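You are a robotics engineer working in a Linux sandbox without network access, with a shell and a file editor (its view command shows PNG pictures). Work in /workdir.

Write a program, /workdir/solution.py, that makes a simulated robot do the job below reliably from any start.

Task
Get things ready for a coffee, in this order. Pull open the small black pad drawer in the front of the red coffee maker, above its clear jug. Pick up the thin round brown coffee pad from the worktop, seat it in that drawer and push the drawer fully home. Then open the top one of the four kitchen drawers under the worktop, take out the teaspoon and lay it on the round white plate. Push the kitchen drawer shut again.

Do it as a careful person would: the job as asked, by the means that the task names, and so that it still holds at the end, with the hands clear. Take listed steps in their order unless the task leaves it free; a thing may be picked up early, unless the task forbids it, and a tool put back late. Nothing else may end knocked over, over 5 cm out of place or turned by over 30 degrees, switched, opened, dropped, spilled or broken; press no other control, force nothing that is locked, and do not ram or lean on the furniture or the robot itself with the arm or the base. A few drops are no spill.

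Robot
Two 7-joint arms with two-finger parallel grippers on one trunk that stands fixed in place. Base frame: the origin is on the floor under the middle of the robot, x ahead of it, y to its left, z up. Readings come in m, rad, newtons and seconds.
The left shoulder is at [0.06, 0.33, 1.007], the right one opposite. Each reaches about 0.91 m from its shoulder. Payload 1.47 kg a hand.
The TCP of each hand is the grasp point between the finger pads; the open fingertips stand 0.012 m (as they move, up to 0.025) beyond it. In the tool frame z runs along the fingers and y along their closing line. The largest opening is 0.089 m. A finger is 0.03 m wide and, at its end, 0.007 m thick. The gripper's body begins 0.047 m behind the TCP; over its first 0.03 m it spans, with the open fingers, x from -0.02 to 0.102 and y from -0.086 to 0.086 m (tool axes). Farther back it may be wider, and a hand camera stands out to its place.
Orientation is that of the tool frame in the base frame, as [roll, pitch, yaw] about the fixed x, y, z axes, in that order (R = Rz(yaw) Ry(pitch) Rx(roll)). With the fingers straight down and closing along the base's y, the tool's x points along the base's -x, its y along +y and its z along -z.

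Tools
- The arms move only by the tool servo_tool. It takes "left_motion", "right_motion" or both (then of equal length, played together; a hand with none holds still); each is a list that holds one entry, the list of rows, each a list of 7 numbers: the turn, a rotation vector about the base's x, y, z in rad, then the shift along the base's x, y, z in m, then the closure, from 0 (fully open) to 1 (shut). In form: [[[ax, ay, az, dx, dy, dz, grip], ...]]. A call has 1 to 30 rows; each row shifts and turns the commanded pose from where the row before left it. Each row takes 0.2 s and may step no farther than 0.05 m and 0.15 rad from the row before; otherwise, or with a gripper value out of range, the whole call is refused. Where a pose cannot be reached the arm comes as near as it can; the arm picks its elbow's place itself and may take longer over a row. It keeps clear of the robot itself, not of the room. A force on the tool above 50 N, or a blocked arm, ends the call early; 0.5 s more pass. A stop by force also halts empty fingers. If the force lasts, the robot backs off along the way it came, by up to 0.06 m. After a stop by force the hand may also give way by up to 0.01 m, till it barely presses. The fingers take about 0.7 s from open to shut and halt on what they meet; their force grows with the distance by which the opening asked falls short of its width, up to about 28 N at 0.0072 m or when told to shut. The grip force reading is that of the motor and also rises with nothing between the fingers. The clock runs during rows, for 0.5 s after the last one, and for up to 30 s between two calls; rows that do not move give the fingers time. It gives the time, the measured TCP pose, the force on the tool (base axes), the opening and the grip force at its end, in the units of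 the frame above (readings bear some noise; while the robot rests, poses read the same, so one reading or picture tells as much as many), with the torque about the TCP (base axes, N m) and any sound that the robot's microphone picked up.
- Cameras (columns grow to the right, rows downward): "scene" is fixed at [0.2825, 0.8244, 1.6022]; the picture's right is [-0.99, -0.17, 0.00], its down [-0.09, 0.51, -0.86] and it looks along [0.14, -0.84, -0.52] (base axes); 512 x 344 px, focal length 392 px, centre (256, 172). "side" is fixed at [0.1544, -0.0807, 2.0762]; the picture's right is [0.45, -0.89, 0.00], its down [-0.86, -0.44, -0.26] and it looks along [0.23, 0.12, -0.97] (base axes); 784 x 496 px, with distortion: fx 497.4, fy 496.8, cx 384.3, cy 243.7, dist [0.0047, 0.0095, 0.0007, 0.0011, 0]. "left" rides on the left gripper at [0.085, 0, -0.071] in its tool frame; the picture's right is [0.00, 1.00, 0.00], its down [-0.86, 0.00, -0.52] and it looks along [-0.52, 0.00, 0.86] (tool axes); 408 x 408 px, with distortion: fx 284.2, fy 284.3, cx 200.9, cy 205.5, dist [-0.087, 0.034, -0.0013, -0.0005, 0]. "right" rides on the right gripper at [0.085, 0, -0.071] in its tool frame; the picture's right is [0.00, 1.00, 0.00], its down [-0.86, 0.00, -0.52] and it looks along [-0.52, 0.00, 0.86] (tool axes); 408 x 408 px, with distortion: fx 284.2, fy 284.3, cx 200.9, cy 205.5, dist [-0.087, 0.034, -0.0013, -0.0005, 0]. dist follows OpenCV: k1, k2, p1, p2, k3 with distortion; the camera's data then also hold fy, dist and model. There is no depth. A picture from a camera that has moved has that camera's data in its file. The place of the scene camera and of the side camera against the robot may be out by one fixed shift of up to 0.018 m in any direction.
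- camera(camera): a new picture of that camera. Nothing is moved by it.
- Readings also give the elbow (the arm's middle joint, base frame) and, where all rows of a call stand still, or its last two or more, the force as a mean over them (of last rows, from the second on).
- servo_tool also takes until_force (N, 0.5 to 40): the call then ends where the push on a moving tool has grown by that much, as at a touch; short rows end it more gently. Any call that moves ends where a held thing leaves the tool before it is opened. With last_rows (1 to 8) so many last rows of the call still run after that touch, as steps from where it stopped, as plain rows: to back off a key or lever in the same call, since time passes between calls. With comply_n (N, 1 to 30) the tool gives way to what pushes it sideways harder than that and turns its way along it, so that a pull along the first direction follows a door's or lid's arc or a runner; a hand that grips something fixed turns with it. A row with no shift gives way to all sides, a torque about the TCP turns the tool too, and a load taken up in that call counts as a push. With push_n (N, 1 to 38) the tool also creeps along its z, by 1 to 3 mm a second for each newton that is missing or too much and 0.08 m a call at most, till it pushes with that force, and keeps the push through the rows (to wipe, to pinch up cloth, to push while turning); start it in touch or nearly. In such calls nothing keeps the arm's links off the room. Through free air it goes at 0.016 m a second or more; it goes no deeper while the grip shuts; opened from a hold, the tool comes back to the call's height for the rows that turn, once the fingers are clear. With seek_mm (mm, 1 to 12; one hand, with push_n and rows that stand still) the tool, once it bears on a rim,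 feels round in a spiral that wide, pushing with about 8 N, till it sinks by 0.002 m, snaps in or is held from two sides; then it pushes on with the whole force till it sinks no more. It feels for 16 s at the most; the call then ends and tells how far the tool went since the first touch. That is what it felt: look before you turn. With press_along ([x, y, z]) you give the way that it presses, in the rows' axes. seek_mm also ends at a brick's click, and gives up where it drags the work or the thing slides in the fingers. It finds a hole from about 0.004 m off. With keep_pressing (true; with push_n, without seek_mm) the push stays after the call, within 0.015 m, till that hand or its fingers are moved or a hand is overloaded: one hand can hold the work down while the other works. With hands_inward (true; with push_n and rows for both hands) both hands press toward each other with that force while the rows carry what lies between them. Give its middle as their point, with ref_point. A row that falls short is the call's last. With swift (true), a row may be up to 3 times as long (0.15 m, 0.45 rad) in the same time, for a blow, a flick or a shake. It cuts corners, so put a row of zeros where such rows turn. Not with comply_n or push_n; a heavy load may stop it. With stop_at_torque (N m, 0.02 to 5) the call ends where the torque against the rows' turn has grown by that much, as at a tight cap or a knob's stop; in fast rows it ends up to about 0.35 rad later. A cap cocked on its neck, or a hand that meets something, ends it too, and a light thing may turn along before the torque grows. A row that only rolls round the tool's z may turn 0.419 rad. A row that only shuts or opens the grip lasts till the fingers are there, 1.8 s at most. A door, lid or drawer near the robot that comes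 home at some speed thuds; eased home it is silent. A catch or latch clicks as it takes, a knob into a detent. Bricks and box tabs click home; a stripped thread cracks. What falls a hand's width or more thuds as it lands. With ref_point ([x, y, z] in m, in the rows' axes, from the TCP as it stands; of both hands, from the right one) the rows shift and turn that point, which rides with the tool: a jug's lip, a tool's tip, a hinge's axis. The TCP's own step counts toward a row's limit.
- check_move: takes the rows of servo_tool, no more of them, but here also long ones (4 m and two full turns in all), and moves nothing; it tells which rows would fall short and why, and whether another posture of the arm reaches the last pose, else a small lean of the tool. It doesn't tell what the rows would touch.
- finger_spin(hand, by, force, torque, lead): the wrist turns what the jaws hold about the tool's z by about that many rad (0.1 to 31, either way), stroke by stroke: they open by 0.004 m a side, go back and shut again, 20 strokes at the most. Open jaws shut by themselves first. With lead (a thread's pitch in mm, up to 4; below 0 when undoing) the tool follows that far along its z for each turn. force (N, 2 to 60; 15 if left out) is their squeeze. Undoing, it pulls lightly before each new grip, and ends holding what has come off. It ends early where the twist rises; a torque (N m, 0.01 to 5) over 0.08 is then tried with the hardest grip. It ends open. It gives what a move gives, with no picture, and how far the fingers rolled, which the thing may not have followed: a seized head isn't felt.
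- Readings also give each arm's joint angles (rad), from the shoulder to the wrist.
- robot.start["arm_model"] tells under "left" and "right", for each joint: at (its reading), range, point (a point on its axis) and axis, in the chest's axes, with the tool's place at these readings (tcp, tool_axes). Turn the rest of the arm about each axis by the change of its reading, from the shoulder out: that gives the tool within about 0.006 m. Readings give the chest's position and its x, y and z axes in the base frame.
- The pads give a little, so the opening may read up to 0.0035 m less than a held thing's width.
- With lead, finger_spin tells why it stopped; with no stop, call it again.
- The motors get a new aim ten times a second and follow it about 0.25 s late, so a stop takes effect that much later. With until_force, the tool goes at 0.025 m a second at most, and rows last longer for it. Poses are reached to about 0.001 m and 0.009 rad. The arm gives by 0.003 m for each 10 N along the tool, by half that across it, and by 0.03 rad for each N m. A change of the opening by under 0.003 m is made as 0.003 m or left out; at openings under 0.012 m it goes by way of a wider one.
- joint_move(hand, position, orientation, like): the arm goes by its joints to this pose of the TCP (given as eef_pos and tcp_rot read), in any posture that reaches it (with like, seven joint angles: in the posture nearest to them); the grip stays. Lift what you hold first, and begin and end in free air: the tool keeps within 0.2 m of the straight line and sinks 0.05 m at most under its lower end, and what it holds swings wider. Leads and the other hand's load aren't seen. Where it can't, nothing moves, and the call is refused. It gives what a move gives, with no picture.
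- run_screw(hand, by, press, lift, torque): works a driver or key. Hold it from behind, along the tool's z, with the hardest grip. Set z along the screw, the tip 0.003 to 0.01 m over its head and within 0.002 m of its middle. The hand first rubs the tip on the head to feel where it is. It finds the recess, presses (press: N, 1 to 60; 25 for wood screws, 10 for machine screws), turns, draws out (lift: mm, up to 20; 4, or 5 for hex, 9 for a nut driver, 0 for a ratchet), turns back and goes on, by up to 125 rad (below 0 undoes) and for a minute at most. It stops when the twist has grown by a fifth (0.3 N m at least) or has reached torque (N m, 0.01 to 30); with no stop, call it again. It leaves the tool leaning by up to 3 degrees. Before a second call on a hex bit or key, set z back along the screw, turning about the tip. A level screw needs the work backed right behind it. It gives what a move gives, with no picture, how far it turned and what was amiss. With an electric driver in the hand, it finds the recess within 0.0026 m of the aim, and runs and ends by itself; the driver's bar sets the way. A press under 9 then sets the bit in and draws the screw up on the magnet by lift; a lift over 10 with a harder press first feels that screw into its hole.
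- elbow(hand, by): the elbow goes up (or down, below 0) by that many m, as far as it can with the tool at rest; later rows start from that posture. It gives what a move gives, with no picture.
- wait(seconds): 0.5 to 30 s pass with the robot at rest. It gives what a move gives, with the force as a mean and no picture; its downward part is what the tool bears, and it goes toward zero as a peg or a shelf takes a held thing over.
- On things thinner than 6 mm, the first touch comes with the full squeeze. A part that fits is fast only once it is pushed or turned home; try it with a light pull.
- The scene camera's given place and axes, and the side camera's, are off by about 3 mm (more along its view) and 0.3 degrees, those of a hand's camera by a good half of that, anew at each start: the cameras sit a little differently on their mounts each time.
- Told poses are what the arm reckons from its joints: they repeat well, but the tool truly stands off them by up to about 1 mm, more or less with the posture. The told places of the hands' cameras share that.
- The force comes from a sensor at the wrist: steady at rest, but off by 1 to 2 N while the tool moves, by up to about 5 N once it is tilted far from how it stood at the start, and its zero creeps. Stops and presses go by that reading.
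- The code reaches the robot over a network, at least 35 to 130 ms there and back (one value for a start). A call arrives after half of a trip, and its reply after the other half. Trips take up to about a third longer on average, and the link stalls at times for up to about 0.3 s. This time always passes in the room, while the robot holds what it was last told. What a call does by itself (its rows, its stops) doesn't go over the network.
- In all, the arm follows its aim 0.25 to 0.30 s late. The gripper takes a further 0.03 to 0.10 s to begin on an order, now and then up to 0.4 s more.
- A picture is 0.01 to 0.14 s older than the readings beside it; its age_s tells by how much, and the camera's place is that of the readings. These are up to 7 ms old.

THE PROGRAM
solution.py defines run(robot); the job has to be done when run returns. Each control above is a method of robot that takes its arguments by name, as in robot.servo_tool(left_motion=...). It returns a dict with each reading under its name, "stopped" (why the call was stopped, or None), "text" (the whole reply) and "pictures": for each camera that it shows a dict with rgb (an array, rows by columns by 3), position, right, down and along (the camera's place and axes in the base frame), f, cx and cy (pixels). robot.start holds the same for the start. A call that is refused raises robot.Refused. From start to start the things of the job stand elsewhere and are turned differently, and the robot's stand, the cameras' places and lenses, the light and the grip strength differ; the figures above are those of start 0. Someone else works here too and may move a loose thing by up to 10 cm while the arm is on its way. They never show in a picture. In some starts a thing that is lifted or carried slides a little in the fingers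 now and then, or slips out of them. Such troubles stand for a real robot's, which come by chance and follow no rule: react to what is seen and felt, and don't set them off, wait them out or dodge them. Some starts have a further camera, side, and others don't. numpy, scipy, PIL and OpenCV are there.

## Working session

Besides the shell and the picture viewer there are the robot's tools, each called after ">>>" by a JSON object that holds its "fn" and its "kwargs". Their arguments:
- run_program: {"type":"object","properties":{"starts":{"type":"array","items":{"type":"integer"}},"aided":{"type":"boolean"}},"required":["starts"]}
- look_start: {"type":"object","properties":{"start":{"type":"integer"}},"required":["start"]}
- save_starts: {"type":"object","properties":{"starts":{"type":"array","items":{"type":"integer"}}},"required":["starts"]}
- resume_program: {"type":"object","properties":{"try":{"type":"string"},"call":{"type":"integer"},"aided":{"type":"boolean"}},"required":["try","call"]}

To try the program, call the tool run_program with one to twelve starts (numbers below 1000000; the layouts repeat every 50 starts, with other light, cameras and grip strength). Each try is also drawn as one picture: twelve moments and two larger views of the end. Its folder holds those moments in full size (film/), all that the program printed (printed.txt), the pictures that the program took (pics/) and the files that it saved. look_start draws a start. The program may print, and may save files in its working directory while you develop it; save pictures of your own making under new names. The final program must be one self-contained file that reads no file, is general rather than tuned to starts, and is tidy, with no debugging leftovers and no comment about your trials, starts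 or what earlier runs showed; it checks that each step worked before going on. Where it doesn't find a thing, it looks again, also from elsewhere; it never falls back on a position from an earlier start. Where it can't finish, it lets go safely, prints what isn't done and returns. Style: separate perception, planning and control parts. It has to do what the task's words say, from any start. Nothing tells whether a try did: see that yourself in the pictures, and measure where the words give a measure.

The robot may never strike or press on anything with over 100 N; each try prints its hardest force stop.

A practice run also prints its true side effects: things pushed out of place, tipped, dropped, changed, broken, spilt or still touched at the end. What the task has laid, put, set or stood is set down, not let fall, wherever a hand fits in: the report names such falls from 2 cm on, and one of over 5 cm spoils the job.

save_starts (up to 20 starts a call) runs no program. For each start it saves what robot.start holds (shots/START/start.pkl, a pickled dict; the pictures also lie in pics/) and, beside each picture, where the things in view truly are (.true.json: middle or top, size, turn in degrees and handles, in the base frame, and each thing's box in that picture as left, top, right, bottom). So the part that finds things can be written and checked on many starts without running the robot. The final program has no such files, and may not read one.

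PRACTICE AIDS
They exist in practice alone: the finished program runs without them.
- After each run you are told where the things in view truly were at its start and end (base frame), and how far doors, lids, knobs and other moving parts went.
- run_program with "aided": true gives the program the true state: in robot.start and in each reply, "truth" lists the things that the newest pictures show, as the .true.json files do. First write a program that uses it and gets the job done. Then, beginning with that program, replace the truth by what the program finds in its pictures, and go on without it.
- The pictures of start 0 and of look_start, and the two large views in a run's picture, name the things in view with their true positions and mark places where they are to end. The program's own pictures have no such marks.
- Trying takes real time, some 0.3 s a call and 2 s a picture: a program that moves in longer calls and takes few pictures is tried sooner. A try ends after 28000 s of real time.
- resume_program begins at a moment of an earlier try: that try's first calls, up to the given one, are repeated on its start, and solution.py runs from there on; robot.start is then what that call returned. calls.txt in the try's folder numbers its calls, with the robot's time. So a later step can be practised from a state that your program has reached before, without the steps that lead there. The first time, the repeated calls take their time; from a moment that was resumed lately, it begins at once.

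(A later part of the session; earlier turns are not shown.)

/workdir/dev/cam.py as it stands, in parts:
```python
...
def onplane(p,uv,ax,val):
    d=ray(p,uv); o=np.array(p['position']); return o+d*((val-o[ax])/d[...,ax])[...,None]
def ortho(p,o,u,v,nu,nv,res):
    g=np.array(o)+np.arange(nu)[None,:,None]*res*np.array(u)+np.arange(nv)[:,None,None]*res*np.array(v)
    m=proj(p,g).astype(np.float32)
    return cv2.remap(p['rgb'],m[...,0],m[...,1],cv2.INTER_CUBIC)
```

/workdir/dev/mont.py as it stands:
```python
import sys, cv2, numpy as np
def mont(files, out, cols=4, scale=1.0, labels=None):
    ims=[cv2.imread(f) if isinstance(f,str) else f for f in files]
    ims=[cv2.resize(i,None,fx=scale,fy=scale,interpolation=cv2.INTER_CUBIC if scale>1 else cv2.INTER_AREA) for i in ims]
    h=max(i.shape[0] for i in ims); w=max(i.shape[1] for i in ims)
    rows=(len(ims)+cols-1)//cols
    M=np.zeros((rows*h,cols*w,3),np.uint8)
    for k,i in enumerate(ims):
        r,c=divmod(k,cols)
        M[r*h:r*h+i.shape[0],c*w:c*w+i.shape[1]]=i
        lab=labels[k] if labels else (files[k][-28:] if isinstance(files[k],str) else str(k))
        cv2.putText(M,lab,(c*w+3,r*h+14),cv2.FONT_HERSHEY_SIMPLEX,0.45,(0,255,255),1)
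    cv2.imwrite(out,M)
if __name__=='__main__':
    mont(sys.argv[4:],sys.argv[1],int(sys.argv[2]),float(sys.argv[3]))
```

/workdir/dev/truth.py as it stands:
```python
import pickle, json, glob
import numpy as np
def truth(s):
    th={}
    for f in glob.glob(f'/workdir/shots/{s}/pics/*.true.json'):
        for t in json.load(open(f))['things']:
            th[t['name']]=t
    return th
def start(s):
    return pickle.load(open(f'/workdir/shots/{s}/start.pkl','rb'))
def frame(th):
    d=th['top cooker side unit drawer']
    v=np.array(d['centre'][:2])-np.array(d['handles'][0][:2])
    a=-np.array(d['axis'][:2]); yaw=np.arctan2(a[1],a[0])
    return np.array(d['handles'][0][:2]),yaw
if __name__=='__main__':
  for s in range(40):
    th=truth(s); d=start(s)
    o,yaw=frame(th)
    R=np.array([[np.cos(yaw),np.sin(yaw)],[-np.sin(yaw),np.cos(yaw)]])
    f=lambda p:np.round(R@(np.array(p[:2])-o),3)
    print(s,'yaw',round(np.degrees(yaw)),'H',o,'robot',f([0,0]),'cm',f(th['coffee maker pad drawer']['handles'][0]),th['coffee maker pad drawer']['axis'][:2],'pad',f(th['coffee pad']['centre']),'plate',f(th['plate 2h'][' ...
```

View /workdir/start0/pics/000_scene.png

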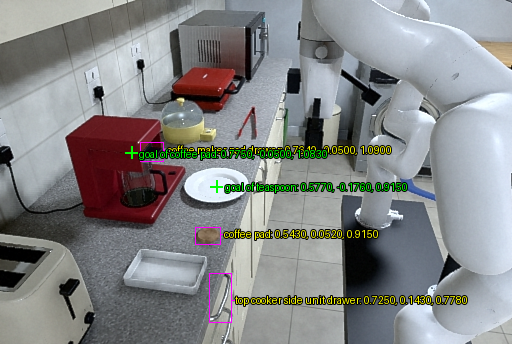

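View /workdir/start0/pics/000_side.png

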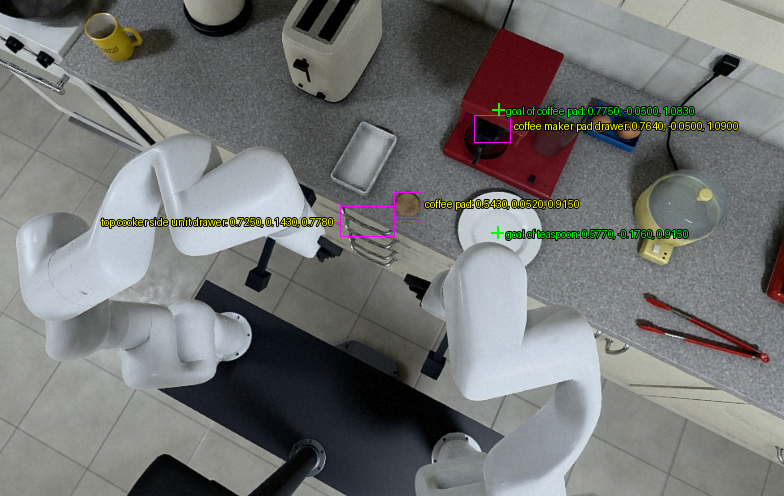

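```bash
cd /workdir; python3 dev/truth.py | cut -c1-190; python3 -c "
import sys; sys.path.insert(0,'dev')
import truth
for k,v in truth.truth(0).items(): print(v)
" | cut -c1-330; ls runs/006_start0 runs/006_start35
```

```text
0 yaw 0 H [0.478 0.143] robot [-0.478 -0.143] cm [ 0.224 -0.193] [-1.0, 0.0] pad [ 0.065 -0.091] plate [ 0.099 -0.319] dish None True 284.2 (408, 408) 1.0072
1 yaw -45 H [ 0.474 -0.201] robot [-0.477 -0.193] cm [ 0.225 -0.192] [-0.71, 0.71] pad [ 0.156 -0.059] plate [ 0.098 -0.291] dish None True 284.2 (408, 408) 1.0069
2 yaw 0 H [0.478 0.143] robot [-0.478 -0.143] cm [ 0.224 -0.193] [-1.0, 0.0] pad [ 0.074 -0.071] plate [ 0.122 -0.363] dish None True 284.2 (408, 408) 1.0069
3 yaw 45 H [0.52  0.085] robot [-0.428  0.308] cm [ 0.224 -0.193] [-0.71, -0.71] pad [ 0.105 -0.081] plate [ 0.078 -0.317] dish None True 284.2 (408, 408) 1.007
4 yaw -45 H [ 0.474 -0.202] robot [-0.478 -0.192] cm [ 0.223 -0.192] [-0.71, 0.71] pad [ 0.142 -0.08 ] plate [ 0.096 -0.307] dish None True 284.2 (408, 408) 1.007
5 yaw 0 H [0.428 0.093] robot [-0.428 -0.093] cm [ 0.224 -0.193] [-1.0, 0.0] pad [ 0.068 -0.076] plate [ 0.104 -0.233] dish [0.122 0.057] True 284.2 (408, 408) 1.0069
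6 yaw 0 H [0.528 0.143] robot [-0.528 -0.143] cm [ 0.224 -0.193] [-1.0, 0.0] pad [ 0.121 -0.057] plate [ 0.092 -0.281] dish None True 284.2 (408, 408) 1.007
7 yaw 0 H [0.528 0.193] robot [-0.528 -0.193] cm [ 0.224 -0.193] [-1.0, 0.0] pad [ 0.159 -0.068] plate [ 0.087 -0.297] dish None True 284.2 (408, 408) 1.0072
8 yaw 0 H [0.428 0.143] robot [-0.428 -0.143] cm [ 0.224 -0.193] [-1.0, 0.0] pad [ 0.058 -0.066] plate [ 0.079 -0.333] dish [0.122 0.057] True 284.2 (408, 408) 1.007
9 yaw 0 H [0.528 0.093] robot [-0.528 -0.093] cm [ 0.224 -0.193] [-1.0, 0.0] pad [ 0.076 -0.053] plate [ 0.122 -0.363] dish None True 284.2 (408, 408) 1.007
10 yaw 0 H [0.478 0.093] robot [-0.478 -0.093] cm [ 0.224 -0.193] [-1.0, 0.0] pad [ 0.055 -0.072] plate [ 0.122 -0.363] dish None True 284.2 (408, 408) 1.007
11 yaw 0 H [0.428 0.143] robot [-0.428 -0.143] cm [ 0.224 -0.193] [-1.0, 0.0] pad [ 0.139 -0.093] plate [ 0.122 -0.363] dish [0.122 0.057] True 284.2 (408, 408) 1.007
12 yaw 0 H [0.478 0.143] robot [-0.478 -0.143] cm [ 0.224 -0.193] [-1.0, 0.0] pad [ 0.099 -0.061] plate [ 0.089 -0.436] dish None True 284.2 (408, 408) 1.0071
13 yaw 0 H [0.528 0.143] robot [-0.528 -0.143] cm [ 0.224 -0.193] [-1.0, 0.0] pad [ 0.095 -0.077] plate [ 0.122 -0.363] dish None True 284.2 (408, 408) 1.0071
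14 yaw 0 H [0.428 0.193] robot [-0.428 -0.193] cm [ 0.224 -0.193] [-1.0, 0.0] pad [ 0.046 -0.09 ] plate [ 0.087 -0.356] dish None True 284.2 (408, 408) 1.0069
15 yaw 0 H [0.478 0.143] robot [-0.478 -0.143] cm [ 0.224 -0.193] [-1.0, 0.0] pad [ 0.158 -0.076] plate [ 0.095 -0.351] dish None True 284.2 (408, 408) 1.0068
16 yaw 0 H [0.478 0.143] robot [-0.478 -0.143] cm [ 0.224 -0.193] [-1.0, 0.0] pad [ 0.041 -0.058] plate [ 0.122 -0.363] dish None True 284.2 (408, 408) 1.007
17 yaw 0 H [0.478 0.143] robot [-0.478 -0.143] cm [ 0.224 -0.193] [-1.0, 0.0] pad [ 0.15  -0.071] plate [ 0.122 -0.363] dish None True 284.2 (408, 408) 1.0071
18 yaw 0 H [0.478 0.193] robot [-0.478 -0.193] cm [ 0.224 -0.193] [-1.0, 0.0] pad [ 0.076 -0.064] plate [ 0.096 -0.426] dish [0.122 0.057] True 284.2 (408, 408) 1.007
19 yaw 0 H [0.528 0.143] robot [-0.528 -0.143] cm [ 0.224 -0.193] [-1.0, 0.0] pad [ 0.038 -0.06 ] plate [ 0.122 -0.363] dish None True 284.2 (408, 408) 1.007
20 yaw 0 H [0.478 0.093] robot [-0.478 -0.093] cm [ 0.224 -0.193] [-1.0, 0.0] pad [ 0.128 -0.083] plate [ 0.122 -0.363] dish None True 284.2 (408, 408) 1.007
21 yaw 0 H [0.428 0.143] robot [-0.428 -0.143] cm [ 0.224 -0.193] [-1.0, 0.0] pad [ 0.144 -0.076] plate [ 0.073 -0.342] dish [0.122 0.057] True 284.2 (408, 408) 1.007
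22 yaw 0 H [0.428 0.093] robot [-0.428 -0.093] cm [ 0.224 -0.193] [-1.0, 0.0] pad [ 0.102 -0.066] plate [ 0.084 -0.263] dish [0.122 0.057] True 284.2 (408, 408) 1.007
23 yaw 0 H [0.628 0.193] robot [-0.628 -0.193] cm [ 0.224 -0.193] [-1.0, 0.0] pad [ 0.154 -0.066] plate [ 0.122 -0.363] dish None True 284.2 (408, 408) 1.0069
24 yaw 0 H [0.478 0.093] robot [-0.478 -0.093] cm [ 0.224 -0.193] [-1.0, 0.0] pad [ 0.091 -0.07 ] plate [ 0.078 -0.386] dish None True 284.2 (408, 408) 1.007
25 yaw 0 H [0.428 0.193] robot [-0.428 -0.193] cm [ 0.224 -0.193] [-1.0, 0.0] pad [ 0.099 -0.079] plate [ 0.078 -0.413] dish [0.122 0.057] True 284.2 (408, 408) 1.0068
26 yaw 0 H [0.478 0.093] robot [-0.478 -0.093] cm [ 0.224 -0.193] [-1.0, 0.0] pad [ 0.219 -0.053] plate [ 0.122 -0.363] dish None True 284.2 (408, 408) 1.0071
27 yaw 0 H [0.428 0.143] robot [-0.428 -0.143] cm [ 0.224 -0.193] [-1.0, 0.0] pad [ 0.046 -0.074] plate [ 0.098 -0.287] dish None True 284.2 (408, 408) 1.007
28 yaw 0 H [0.428 0.193] robot [-0.428 -0.193] cm [ 0.224 -0.193] [-1.0, 0.0] pad [ 0.035 -0.079] plate [ 0.122 -0.363] dish [0.122 0.057] True 284.2 (408, 408) 1.0068
29 yaw 0 H [0.428 0.093] robot [-0.428 -0.093] cm [ 0.224 -0.193] [-1.0, 0.0] pad [ 0.061 -0.079] plate [ 0.08  -0.418] dish None True 284.2 (408, 408) 1.0071
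30 yaw 0 H [0.428 0.143] robot [-0.428 -0.143] cm [ 0.224 -0.193] [-1.0, 0.0] pad [ 0.108 -0.077] plate [ 0.122 -0.363] dish None True 284.2 (408, 408) 1.0071
31 yaw 0 H [0.478 0.093] robot [-0.478 -0.093] cm [ 0.224 -0.193] [-1.0, 0.0] pad [ 0.143 -0.09 ] plate [ 0.122 -0.363] dish None True 284.2 (408, 408) 1.0071
32 yaw -45 H [ 0.439 -0.237] robot [-0.478 -0.143] cm [ 0.224 -0.193] [-0.71, 0.71] pad [ 0.117 -0.057] plate [ 0.122 -0.363] dish None True 284.2 (408, 408) 1.007
33 yaw 0 H [0.578 0.243] robot [-0.578 -0.243] cm [ 0.224 -0.193] [-1.0, 0.0] pad [ 0.065 -0.061] plate [ 0.077 -0.426] dish None True 284.2 (408, 408) 1.007
34 yaw 0 H [0.478 0.093] robot [-0.478 -0.093] cm [ 0.224 -0.193] [-1.0, 0.0] pad [ 0.154 -0.079] plate [ 0.094 -0.288] dish None True 284.2 (408, 408) 1.007
35 yaw -45 H [ 0.439 -0.166] robot [-0.428 -0.193] cm [ 0.224 -0.193] [-0.71, 0.71] pad [ 0.097 -0.08 ] plate [ 0.086 -0.294] dish None True 284.2 (408, 408) 1.0071
36 yaw 0 H [0.528 0.143] robot [-0.528 -0.143] cm [ 0.224 -0.193] [-1.0, 0.0] pad [ 0.102 -0.079] plate [ 0.122 -0.363] dish None True 284.2 (408, 408) 1.0071
37 yaw 0 H [0.428 0.143] robot [-0.428 -0.143] cm [ 0.224 -0.193] [-1.0, 0.0] pad [ 0.057 -0.066] plate [ 0.086 -0.4  ] dish [0.122 0.057] True 284.2 (408, 408) 1.0071
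38 yaw 0 H [0.478 0.143] robot [-0.478 -0.143] cm [ 0.224 -0.193] [-1.0, 0.0] pad [ 0.065 -0.08 ] plate [ 0.077 -0.435] dish None True 284.2 (408, 408) 1.0071
39 yaw 0 H [0.478 0.143] robot [-0.478 -0.143] cm [ 0.224 -0.193] [-1.0, 0.0] pad [ 0.065 -0.059] plate [ 0.079 -0.231] dish [0.122 0.057] True 284.2 (408, 408) 1.0069
{'name': 'coffee maker pad drawer', 'centre': [0.764, -0.05, 1.09], 'handles': [[0.702, -0.05, 1.095]], 'moves': 'slides', 'axis': [-1.0, 0.0, 0.0], 'now': -0.0, 'shut_open': [0.0, 0.115], 'box': [64, 372, 125, 402]}
{'name': 'coffee pad', 'centre': [0.543, 0.052, 0.915], 'size': [0.066, 0.066, 0.011], 'yaw': 78.0, 'tilt': 0, 'foot_top_z': [0.91, 0.921], 'box': [136, 229, 171, 255]}
{'name': 'coffee basket', 'top': [0.775, -0.05, 1.083], 'size': [0.084, 0.084], 'yaw': -90.0}
{'name': 'top cooker side unit drawer', 'centre': [0.725, 0.143, 0.778], 'handles': [[0.478, 0.143, 0.796]], 'moves': 'slides', 'axis': [-1.0, 0.0, 0.0], 'now': 0.0, 'shut_open': [0.0, 0.475], 'box': [70, 182, 331, 202]}
{'name': 'plate 2h', 'top': [0.577, -0.176, 0.915], 'size': [0.096, 0.096], 'yaw': 1.0}
runs/006_start0:
01_rim.pkl
02_drawer.pkl
03_drawer.pkl
calls.txt
film
film.png
pics
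printed.txt
solution.py

runs/006_start35:
01_rim.pkl
02_drawer.pkl
03_drawer.pkl
calls.txt
film
film.png
pics
printed.txt
solution.py
```

```bash
cd /workdir; F=""; for s in 1 3 23 5; do for c in scene left right; do F="$F $(ls shots/$s/pics/*_$c.png)"; done; done; python3 - <<EOF
import sys; sys.path.insert(0,'dev')
import cv2,numpy as np
from mont import mont
fs="$F".split()
ims=[]
for f in fs:
    i=cv2.imread(f); k=330/i.shape[0]; ims.append(cv2.resize(i,None,fx=k,fy=k,interpolation=cv2.INTER_AREA)[:,:520])
mont(ims,'view/m.png',3,1.0,labels=fs)
import truth
for s in range(0,40,3):
    d=truth.start(s); p=d['pictures']['scene']; print(s,np.round(p['position'],2),np.round(p['along'],2),p['rgb'].shape,round(p['f']),'dist' in p, np.round(d['pictures']['side']['position'],2))
print(d['pictures']['left'].keys())
EOF
```

```text
0 [0.28 0.82 1.6 ] [ 0.14 -0.84 -0.52] (344, 512, 3) 392 False [ 0.15 -0.08  2.08]
3 [ 0.28 -0.71  1.75] [ 0.3   0.7  -0.65] (344, 512, 3) 367 False [ 0.65 -0.28  2.02]
6 [ 0.25 -0.59  1.85] [ 0.27  0.62 -0.74] (344, 512, 3) 473 False [0.21 0.08 2.03]
9 [0.19 0.67 1.65] [ 0.3  -0.75 -0.59] (344, 512, 3) 356 False [ 0.19 -0.09  2.04]
12 [ 0.33 -0.71  1.81] [ 0.12  0.66 -0.74] (344, 512, 3) 412 False [0.25 0.3  2.06]
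15 [0.23 0.89 2.03] [ 0.16 -0.67 -0.72] (344, 512, 3) 473 False [ 0.26 -0.25  2.12]
18 [0.38 0.67 1.75] [ 0.07 -0.7  -0.71] (344, 512, 3) 398 False [ 0.32 -0.1   2.05]
21 [ 0.24 -0.9   1.62] [ 0.15  0.86 -0.49] (344, 512, 3) 470 False [ 0.25 -0.44  2.01]
24 [ 0.45 -0.86  1.8 ] [ 0.02  0.73 -0.69] (344, 512, 3) 473 False [ 0.32 -0.15  2.12]
27 [0.05 1.03 1.96] [ 0.15 -0.75 -0.64] (344, 512, 3) 473 False [ 0.47 -0.83  1.9 ]
30 [0.22 0.74 1.78] [ 0.17 -0.73 -0.67] (344, 512, 3) 412 False [-0.07 -0.25  2.13]
33 [0.54 0.79 1.65] [-0.11 -0.78 -0.62] (344, 512, 3) 399 False [ 0.34 -0.08  2.05]
36 [ 0.42 -0.8   1.75] [ 0.01  0.76 -0.65] (344, 512, 3) 467 False [ 0.12 -0.03  2.03]
39 [ 0.37 -1.17  1.73] [ 0.06  0.89 -0.45] (344, 512, 3) 473 False [0.1  0.12 2.05]
dict_keys(['position', 'right', 'down', 'along', 'f', 'cx', 'cy', 'fy', 'dist', 'model', 'age_s', 'rgb'])
```

View /workdir/view/m.png

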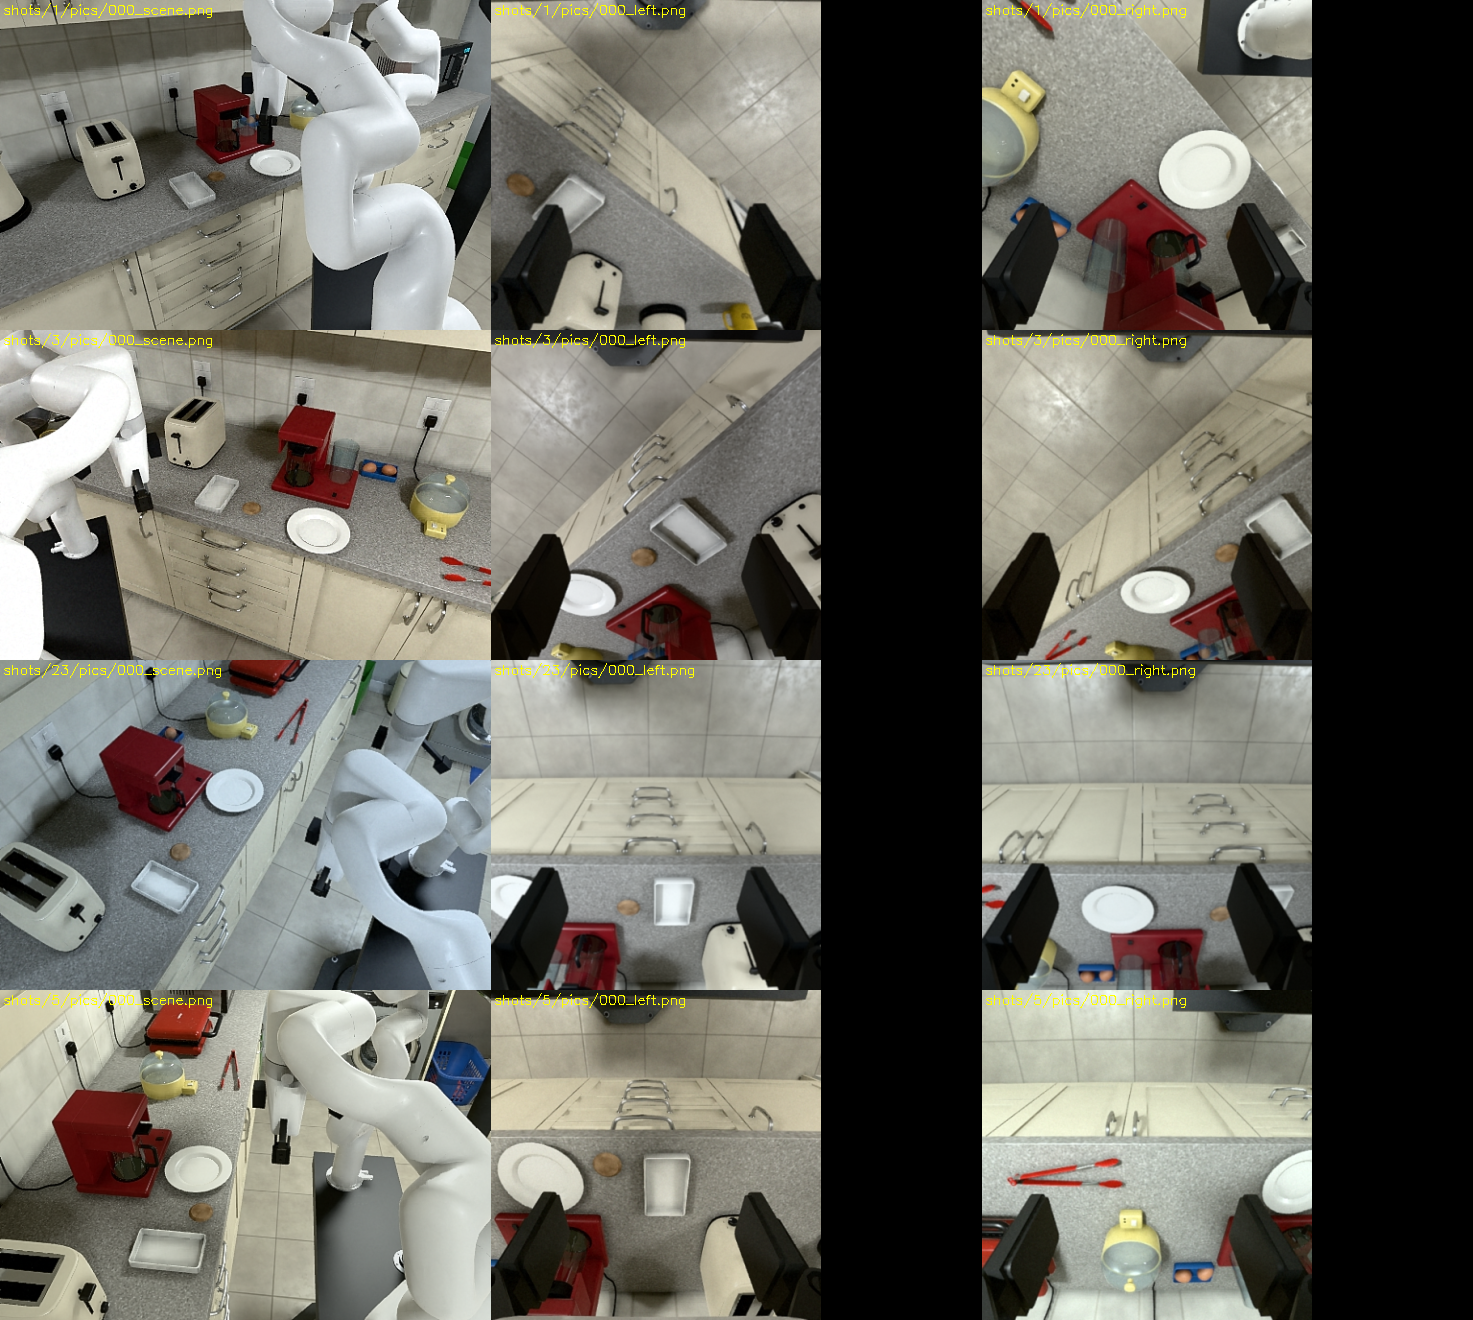

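```bash
cd /workdir; cat > dev/pk.py <<'EOF'
import pickle,glob,sys,cv2,numpy as np
sys.path.insert(0,'/workdir/dev')
from mont import mont
def load(f):
    r=pickle.load(open(f,'rb')); p=r[0]; p['position']=np.array(p['position'])
    return p,{t['name']:t for t in (r[1] or [])},(r[2] if len(r)>2 else None)
def bgr(p): return p['rgb'][:,:,::-1].copy()
if __name__=='__main__':
    fs=sys.argv[4:]; mont([bgr(load(f)[0]) for f in fs],sys.argv[1],int(sys.argv[2]),float(sys.argv[3]),labels=[f[-36:-4] for f in fs])
EOF
python3 dev/pk.py view/m.png 3 1.25 runs/006_start0/0[23]*.pkl runs/006_start14/0[23]*.pkl runs/006_start35/03*.pkl runs/006_start3/02*.pkl
```

```text
(no output)
```

View /workdir/view/m.png

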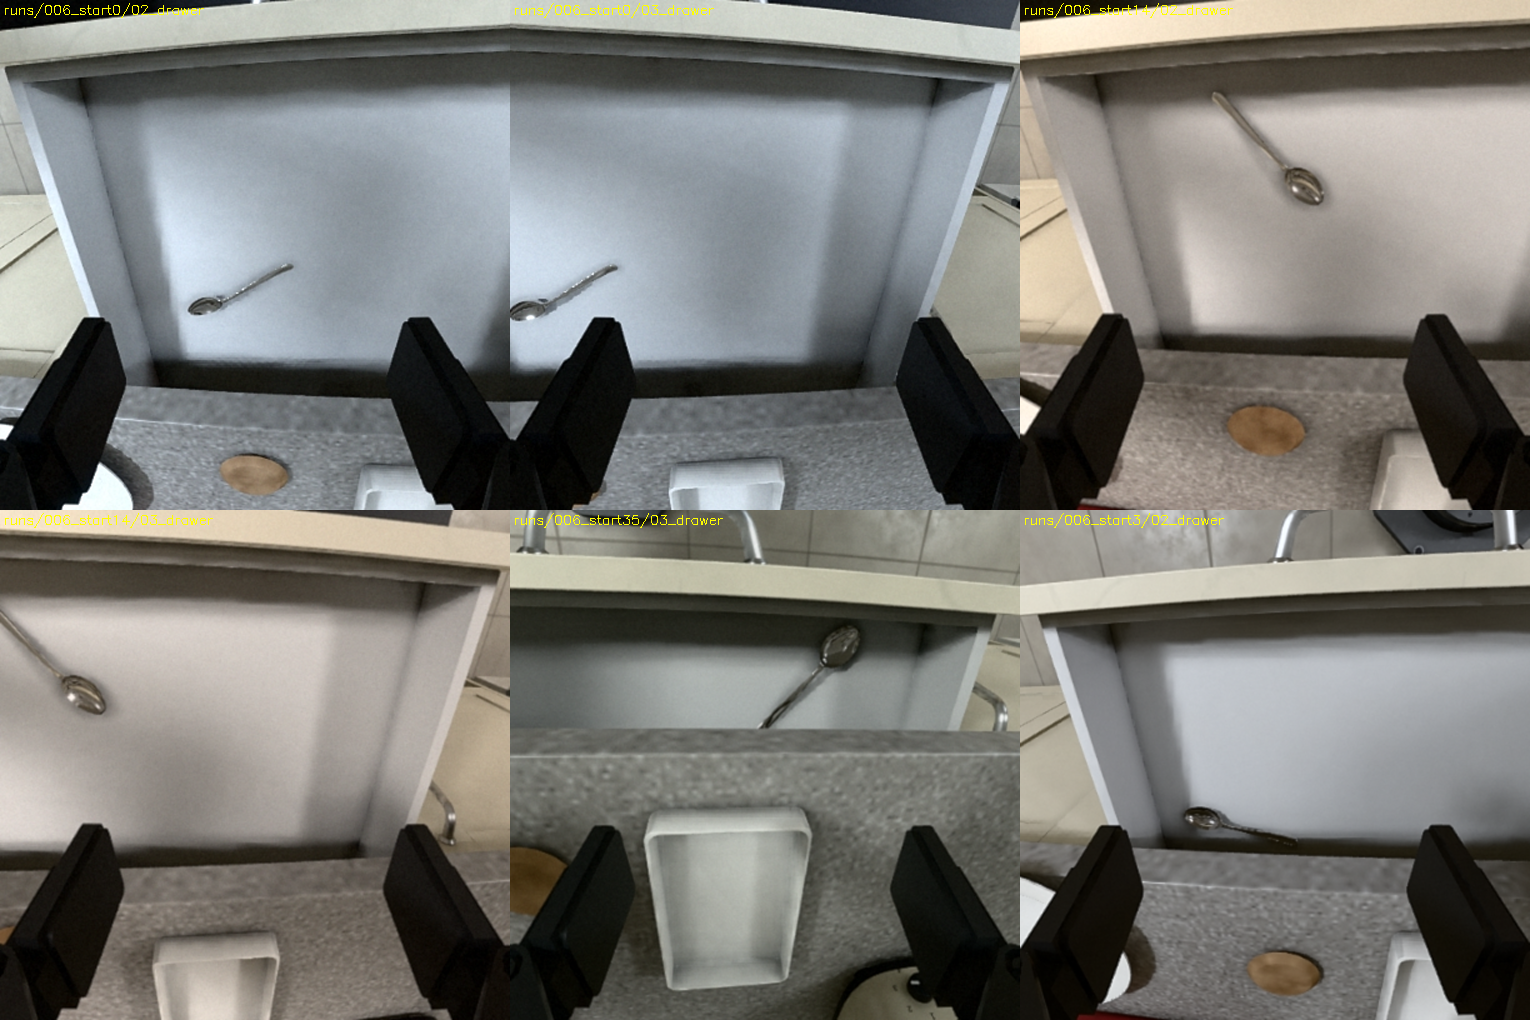

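```bash
cd /workdir; python3 - <<'EOF'
import sys; sys.path.insert(0,'dev')
import pk,cam,numpy as np
for f,pts in (('runs/006_start0/02_drawer.pkl',dict(floor=(80,78),floorback=(152,362),rimin=(20,83),rimout=(7,68),rimin2=(106,325),rimout2=(86,320))),('runs/006_start0/03_drawer.pkl',dict(floor=(935-510,79),floorback=(865-510,360),rimin=(997-510,83),rimout=(1012-510,68)))):
    p,t,r=pk.load(f); d=t['top cooker side unit drawer']; H=np.array(d['handles'][0]); print(d, p['position']-H)
    for k,uv in pts.items():
        uv=(np.array(uv)+.5)/1.25-.5
        print(k,[np.round(cam.onplane(p,uv,2,z)-H,3).tolist() for z in ((0.759,) if 'floor' in k else (0.82,0.83,0.84,0.85))])
EOF
python3 - <<'EOF'
import sys; sys.path.insert(0,'/workdir/dev')
import pk,cam,numpy as np,cv2
from mont import mont
ims=[]
for f in ('runs/006_start14/02_drawer.pkl','runs/006_start35/03_drawer.pkl','runs/006_start0/02_drawer.pkl'):
    p,t,r=pk.load('/workdir/'+f); s=t.get('teaspoon'); print(s)
    if not s: continue
    a=np.radians(s['yaw']); u=np.array([np.cos(a),np.sin(a),0]); v=np.array([np.sin(a),-np.cos(a),0])
    o=np.array(s['centre'])-0.09*u-0.03*v; o[2]=0.765
    ims.append(cam.ortho(p,o,u,v,900,300,0.0002)[:,:,::-1].copy())
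mont(ims,'/workdir/view/m.png',1)
EOF
```

```text
{'name': 'top cooker side unit drawer', 'centre': [0.38, 0.143, 0.778], 'handles': [[0.134, 0.143, 0.796]], 'moves': 'slides', 'axis': [-1.0, 0.0, 0.0], 'now': 0.3445, 'shut_open': [0.0, 0.475]} [ 0.0684 -0.0495  0.3001]
floor [[0.071, -0.248, -0.037]]
floorback [[0.431, -0.252, -0.037]]
rimin [[0.07, -0.264, 0.024], [0.07, -0.256, 0.034], [0.07, -0.248, 0.044], [0.07, -0.24, 0.054]]
rimout [[0.059, -0.271, 0.024], [0.059, -0.263, 0.034], [0.059, -0.255, 0.044], [0.06, -0.247, 0.054]]
rimin2 [[0.312, -0.257, 0.024], [0.303, -0.25, 0.034], [0.295, -0.242, 0.044], [0.286, -0.235, 0.054]]
rimout2 [[0.306, -0.28, 0.024], [0.298, -0.271, 0.034], [0.289, -0.263, 0.044], [0.28, -0.255, 0.054]]
{'name': 'top cooker side unit drawer', 'centre': [0.38, 0.143, 0.778], 'handles': [[0.134, 0.143, 0.796]], 'moves': 'slides', 'axis': [-1.0, 0.0, 0.0], 'now': 0.3445, 'shut_open': [0.0, 0.475]} [0.069  0.0504 0.2998]
floor [[0.071, 0.25, -0.037]]
floorback [[0.426, 0.257, -0.037]]
rimin [[0.069, 0.267, 0.024], [0.069, 0.26, 0.034], [0.069, 0.252, 0.044], [0.069, 0.244, 0.054]]
rimout [[0.058, 0.276, 0.024], [0.058, 0.268, 0.034], [0.059, 0.26, 0.044], [0.059, 0.251, 0.054]]
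{'name': 'teaspoon', 'centre': [0.277, 0.101, 0.767], 'size': [0.14, 0.029, 0.014], 'yaw': 43.0, 'tilt': 5, 'foot_top_z': [0.758, 0.775], 'handles': [[0.263, 0.087, 0.766]]}
{'name': 'teaspoon', 'centre': [0.533, -0.07, 0.767], 'size': [0.14, 0.029, 0.014], 'yaw': 96.0, 'tilt': 13, 'foot_top_z': [0.756, 0.777], 'handles': [[0.535, -0.089, 0.767]]}
{'name': 'teaspoon', 'centre': [0.434, 0.025, 0.767], 'size': [0.14, 0.029, 0.014], 'yaw': -64.0, 'tilt': 13, 'foot_top_z': [0.756, 0.777], 'handles': [[0.425, 0.042, 0.767]]}
```

View /workdir/view/m.png

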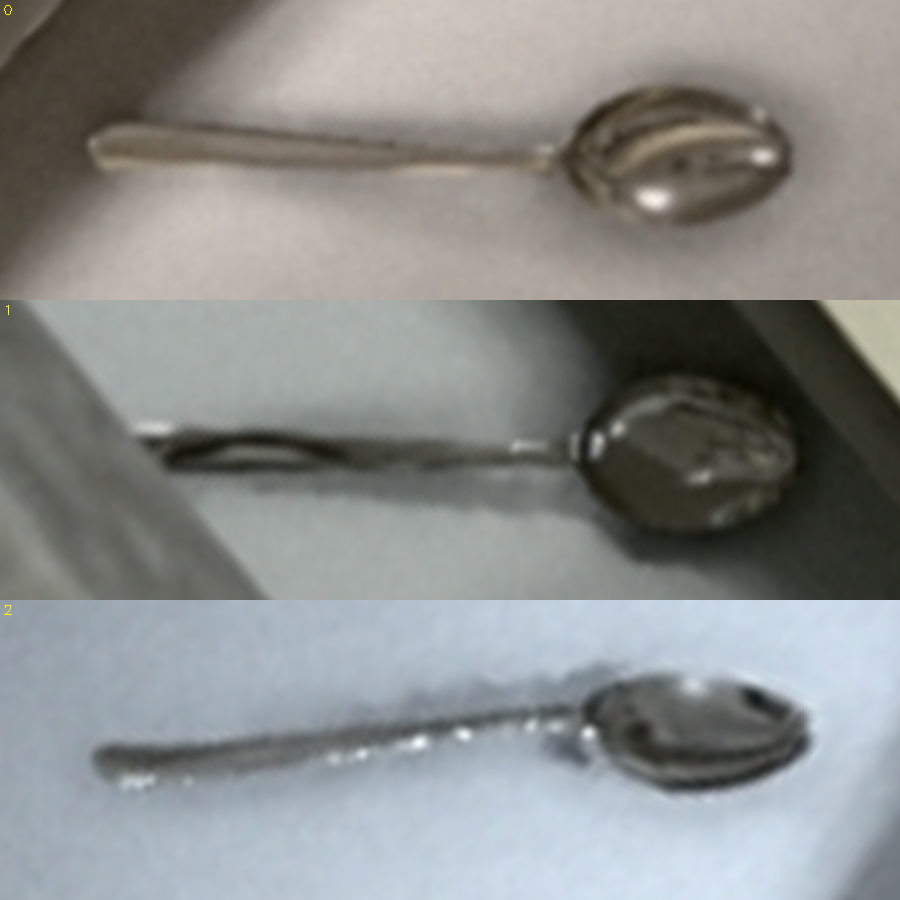

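```bash
cd /workdir; ls runs/003_start0/*.pkl runs/004_start0/*.pkl; python3 dev/pk.py view/m.png 4 0.95 $(ls runs/003_start0/*.pkl runs/004_start0/*.pkl | head -12); cat dev/e2.py
```

```text
runs/003_start0/01_right.pkl
runs/003_start0/02_right.pkl
runs/003_start0/03_right.pkl
runs/003_start0/04_scene.pkl
runs/003_start0/05_side.pkl
runs/003_start0/06_right.pkl
runs/003_start0/07_right.pkl
runs/003_start0/08_left.pkl
runs/003_start0/09_left.pkl
runs/003_start0/10_scene.pkl
runs/003_start0/11_side.pkl
runs/004_start0/01_right.pkl
runs/004_start0/02_right.pkl
runs/004_start0/03_right.pkl
runs/004_start0/04_right.pkl
runs/004_start0/05_right.pkl
runs/004_start0/06_scene.pkl
runs/004_start0/07_right.pkl
runs/004_start0/08_right.pkl
runs/004_start0/09_scene.pkl
runs/004_start0/10_scene.pkl
runs/004_start0/11_side.pkl
runs/004_start0/12_right.pkl
runs/004_start0/13_scene.pkl
runs/004_start0/14_side.pkl
def run(robot):
    b=Bot(robot)
    H=np.array(b.truth['coffee maker pad drawer']['handles'][0]); K=np.array(b.truth['top cooker side unit drawer']['handles'][0])
    d=np.radians
    b.move('left',[0.3,0.45,1.25])
    R=tool(0,d(60))
    b.move('right',H+[-0.08,0,0.03],R,grip=0.25)
    b.move('right',H+[-0.012,0,0.004],R,v=0.015)
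    b.pic('right')
    b.jaw('right',0)
    b.pic('right')
    rep=b.move('right',b.pose('right')[0]+[-0.125,0,0],R,v=0.005,until_force=20); print(rep['text'])
    b.pic('right'); print(b.truth['coffee maker pad drawer'])
    b.jaw('right',0.07)
    b.move('right',b.pose('right')[0]+[-0.04,0,0.03],R,grip=0)
    B=H+[0.073-0.115,0,-0.012]
    b.move('right',B+[-0.03,0,0.1],tool(0,d(20))); b.pic('right')
    b.move('right',B+[-0.0,0,0.06],tool(d(20),d(20))); b.pic('right');b.pic('scene')
    b.move('right',B+[-0.0,0,0.12],tool(d(20),d(20))); b.pic('right')
    b.move('right',[0.35,-0.05,1.1],tool(0,d(20)))
    R=tool(0,d(65),d(90))
    R=R@ry(d(25))
    print(R)
    b.move('right',[0.35,0.05,0.95],R,grip=0.5)
    b.move('right',K-0.06*R[:,2],R)
    b.move('right',K-0.005*R[:,2],R,v=0.01,until_force=10); b.pic('right'); b.pic('scene')
    b.jaw('right',0)
    rep=b.move('right',b.pose('right')[0]+[-0.05,0,0],R,v=0.01)
    rep=b.move('right',b.pose('right')[0]+[-0.22,0,0],R,v=0.02); b.pic('scene');b.pic('side')
    b.jaw('right',0.045)
    b.move('right',b.pose('right')[0]-0.04*R[:,2],R)
    b.move('right',b.pose('right')[0]+[0,-0.05,0.15],R)
    b.move('right',[0.35,-0.1,1.05],tool(0,0),grip=0)
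    b.move('right',K+[-0.05,0,0.2],tool(0,d(-10))); b.pic('right'); b.pic('scene');b.pic('side')
    for t in b.truth.values(): print(t)
```

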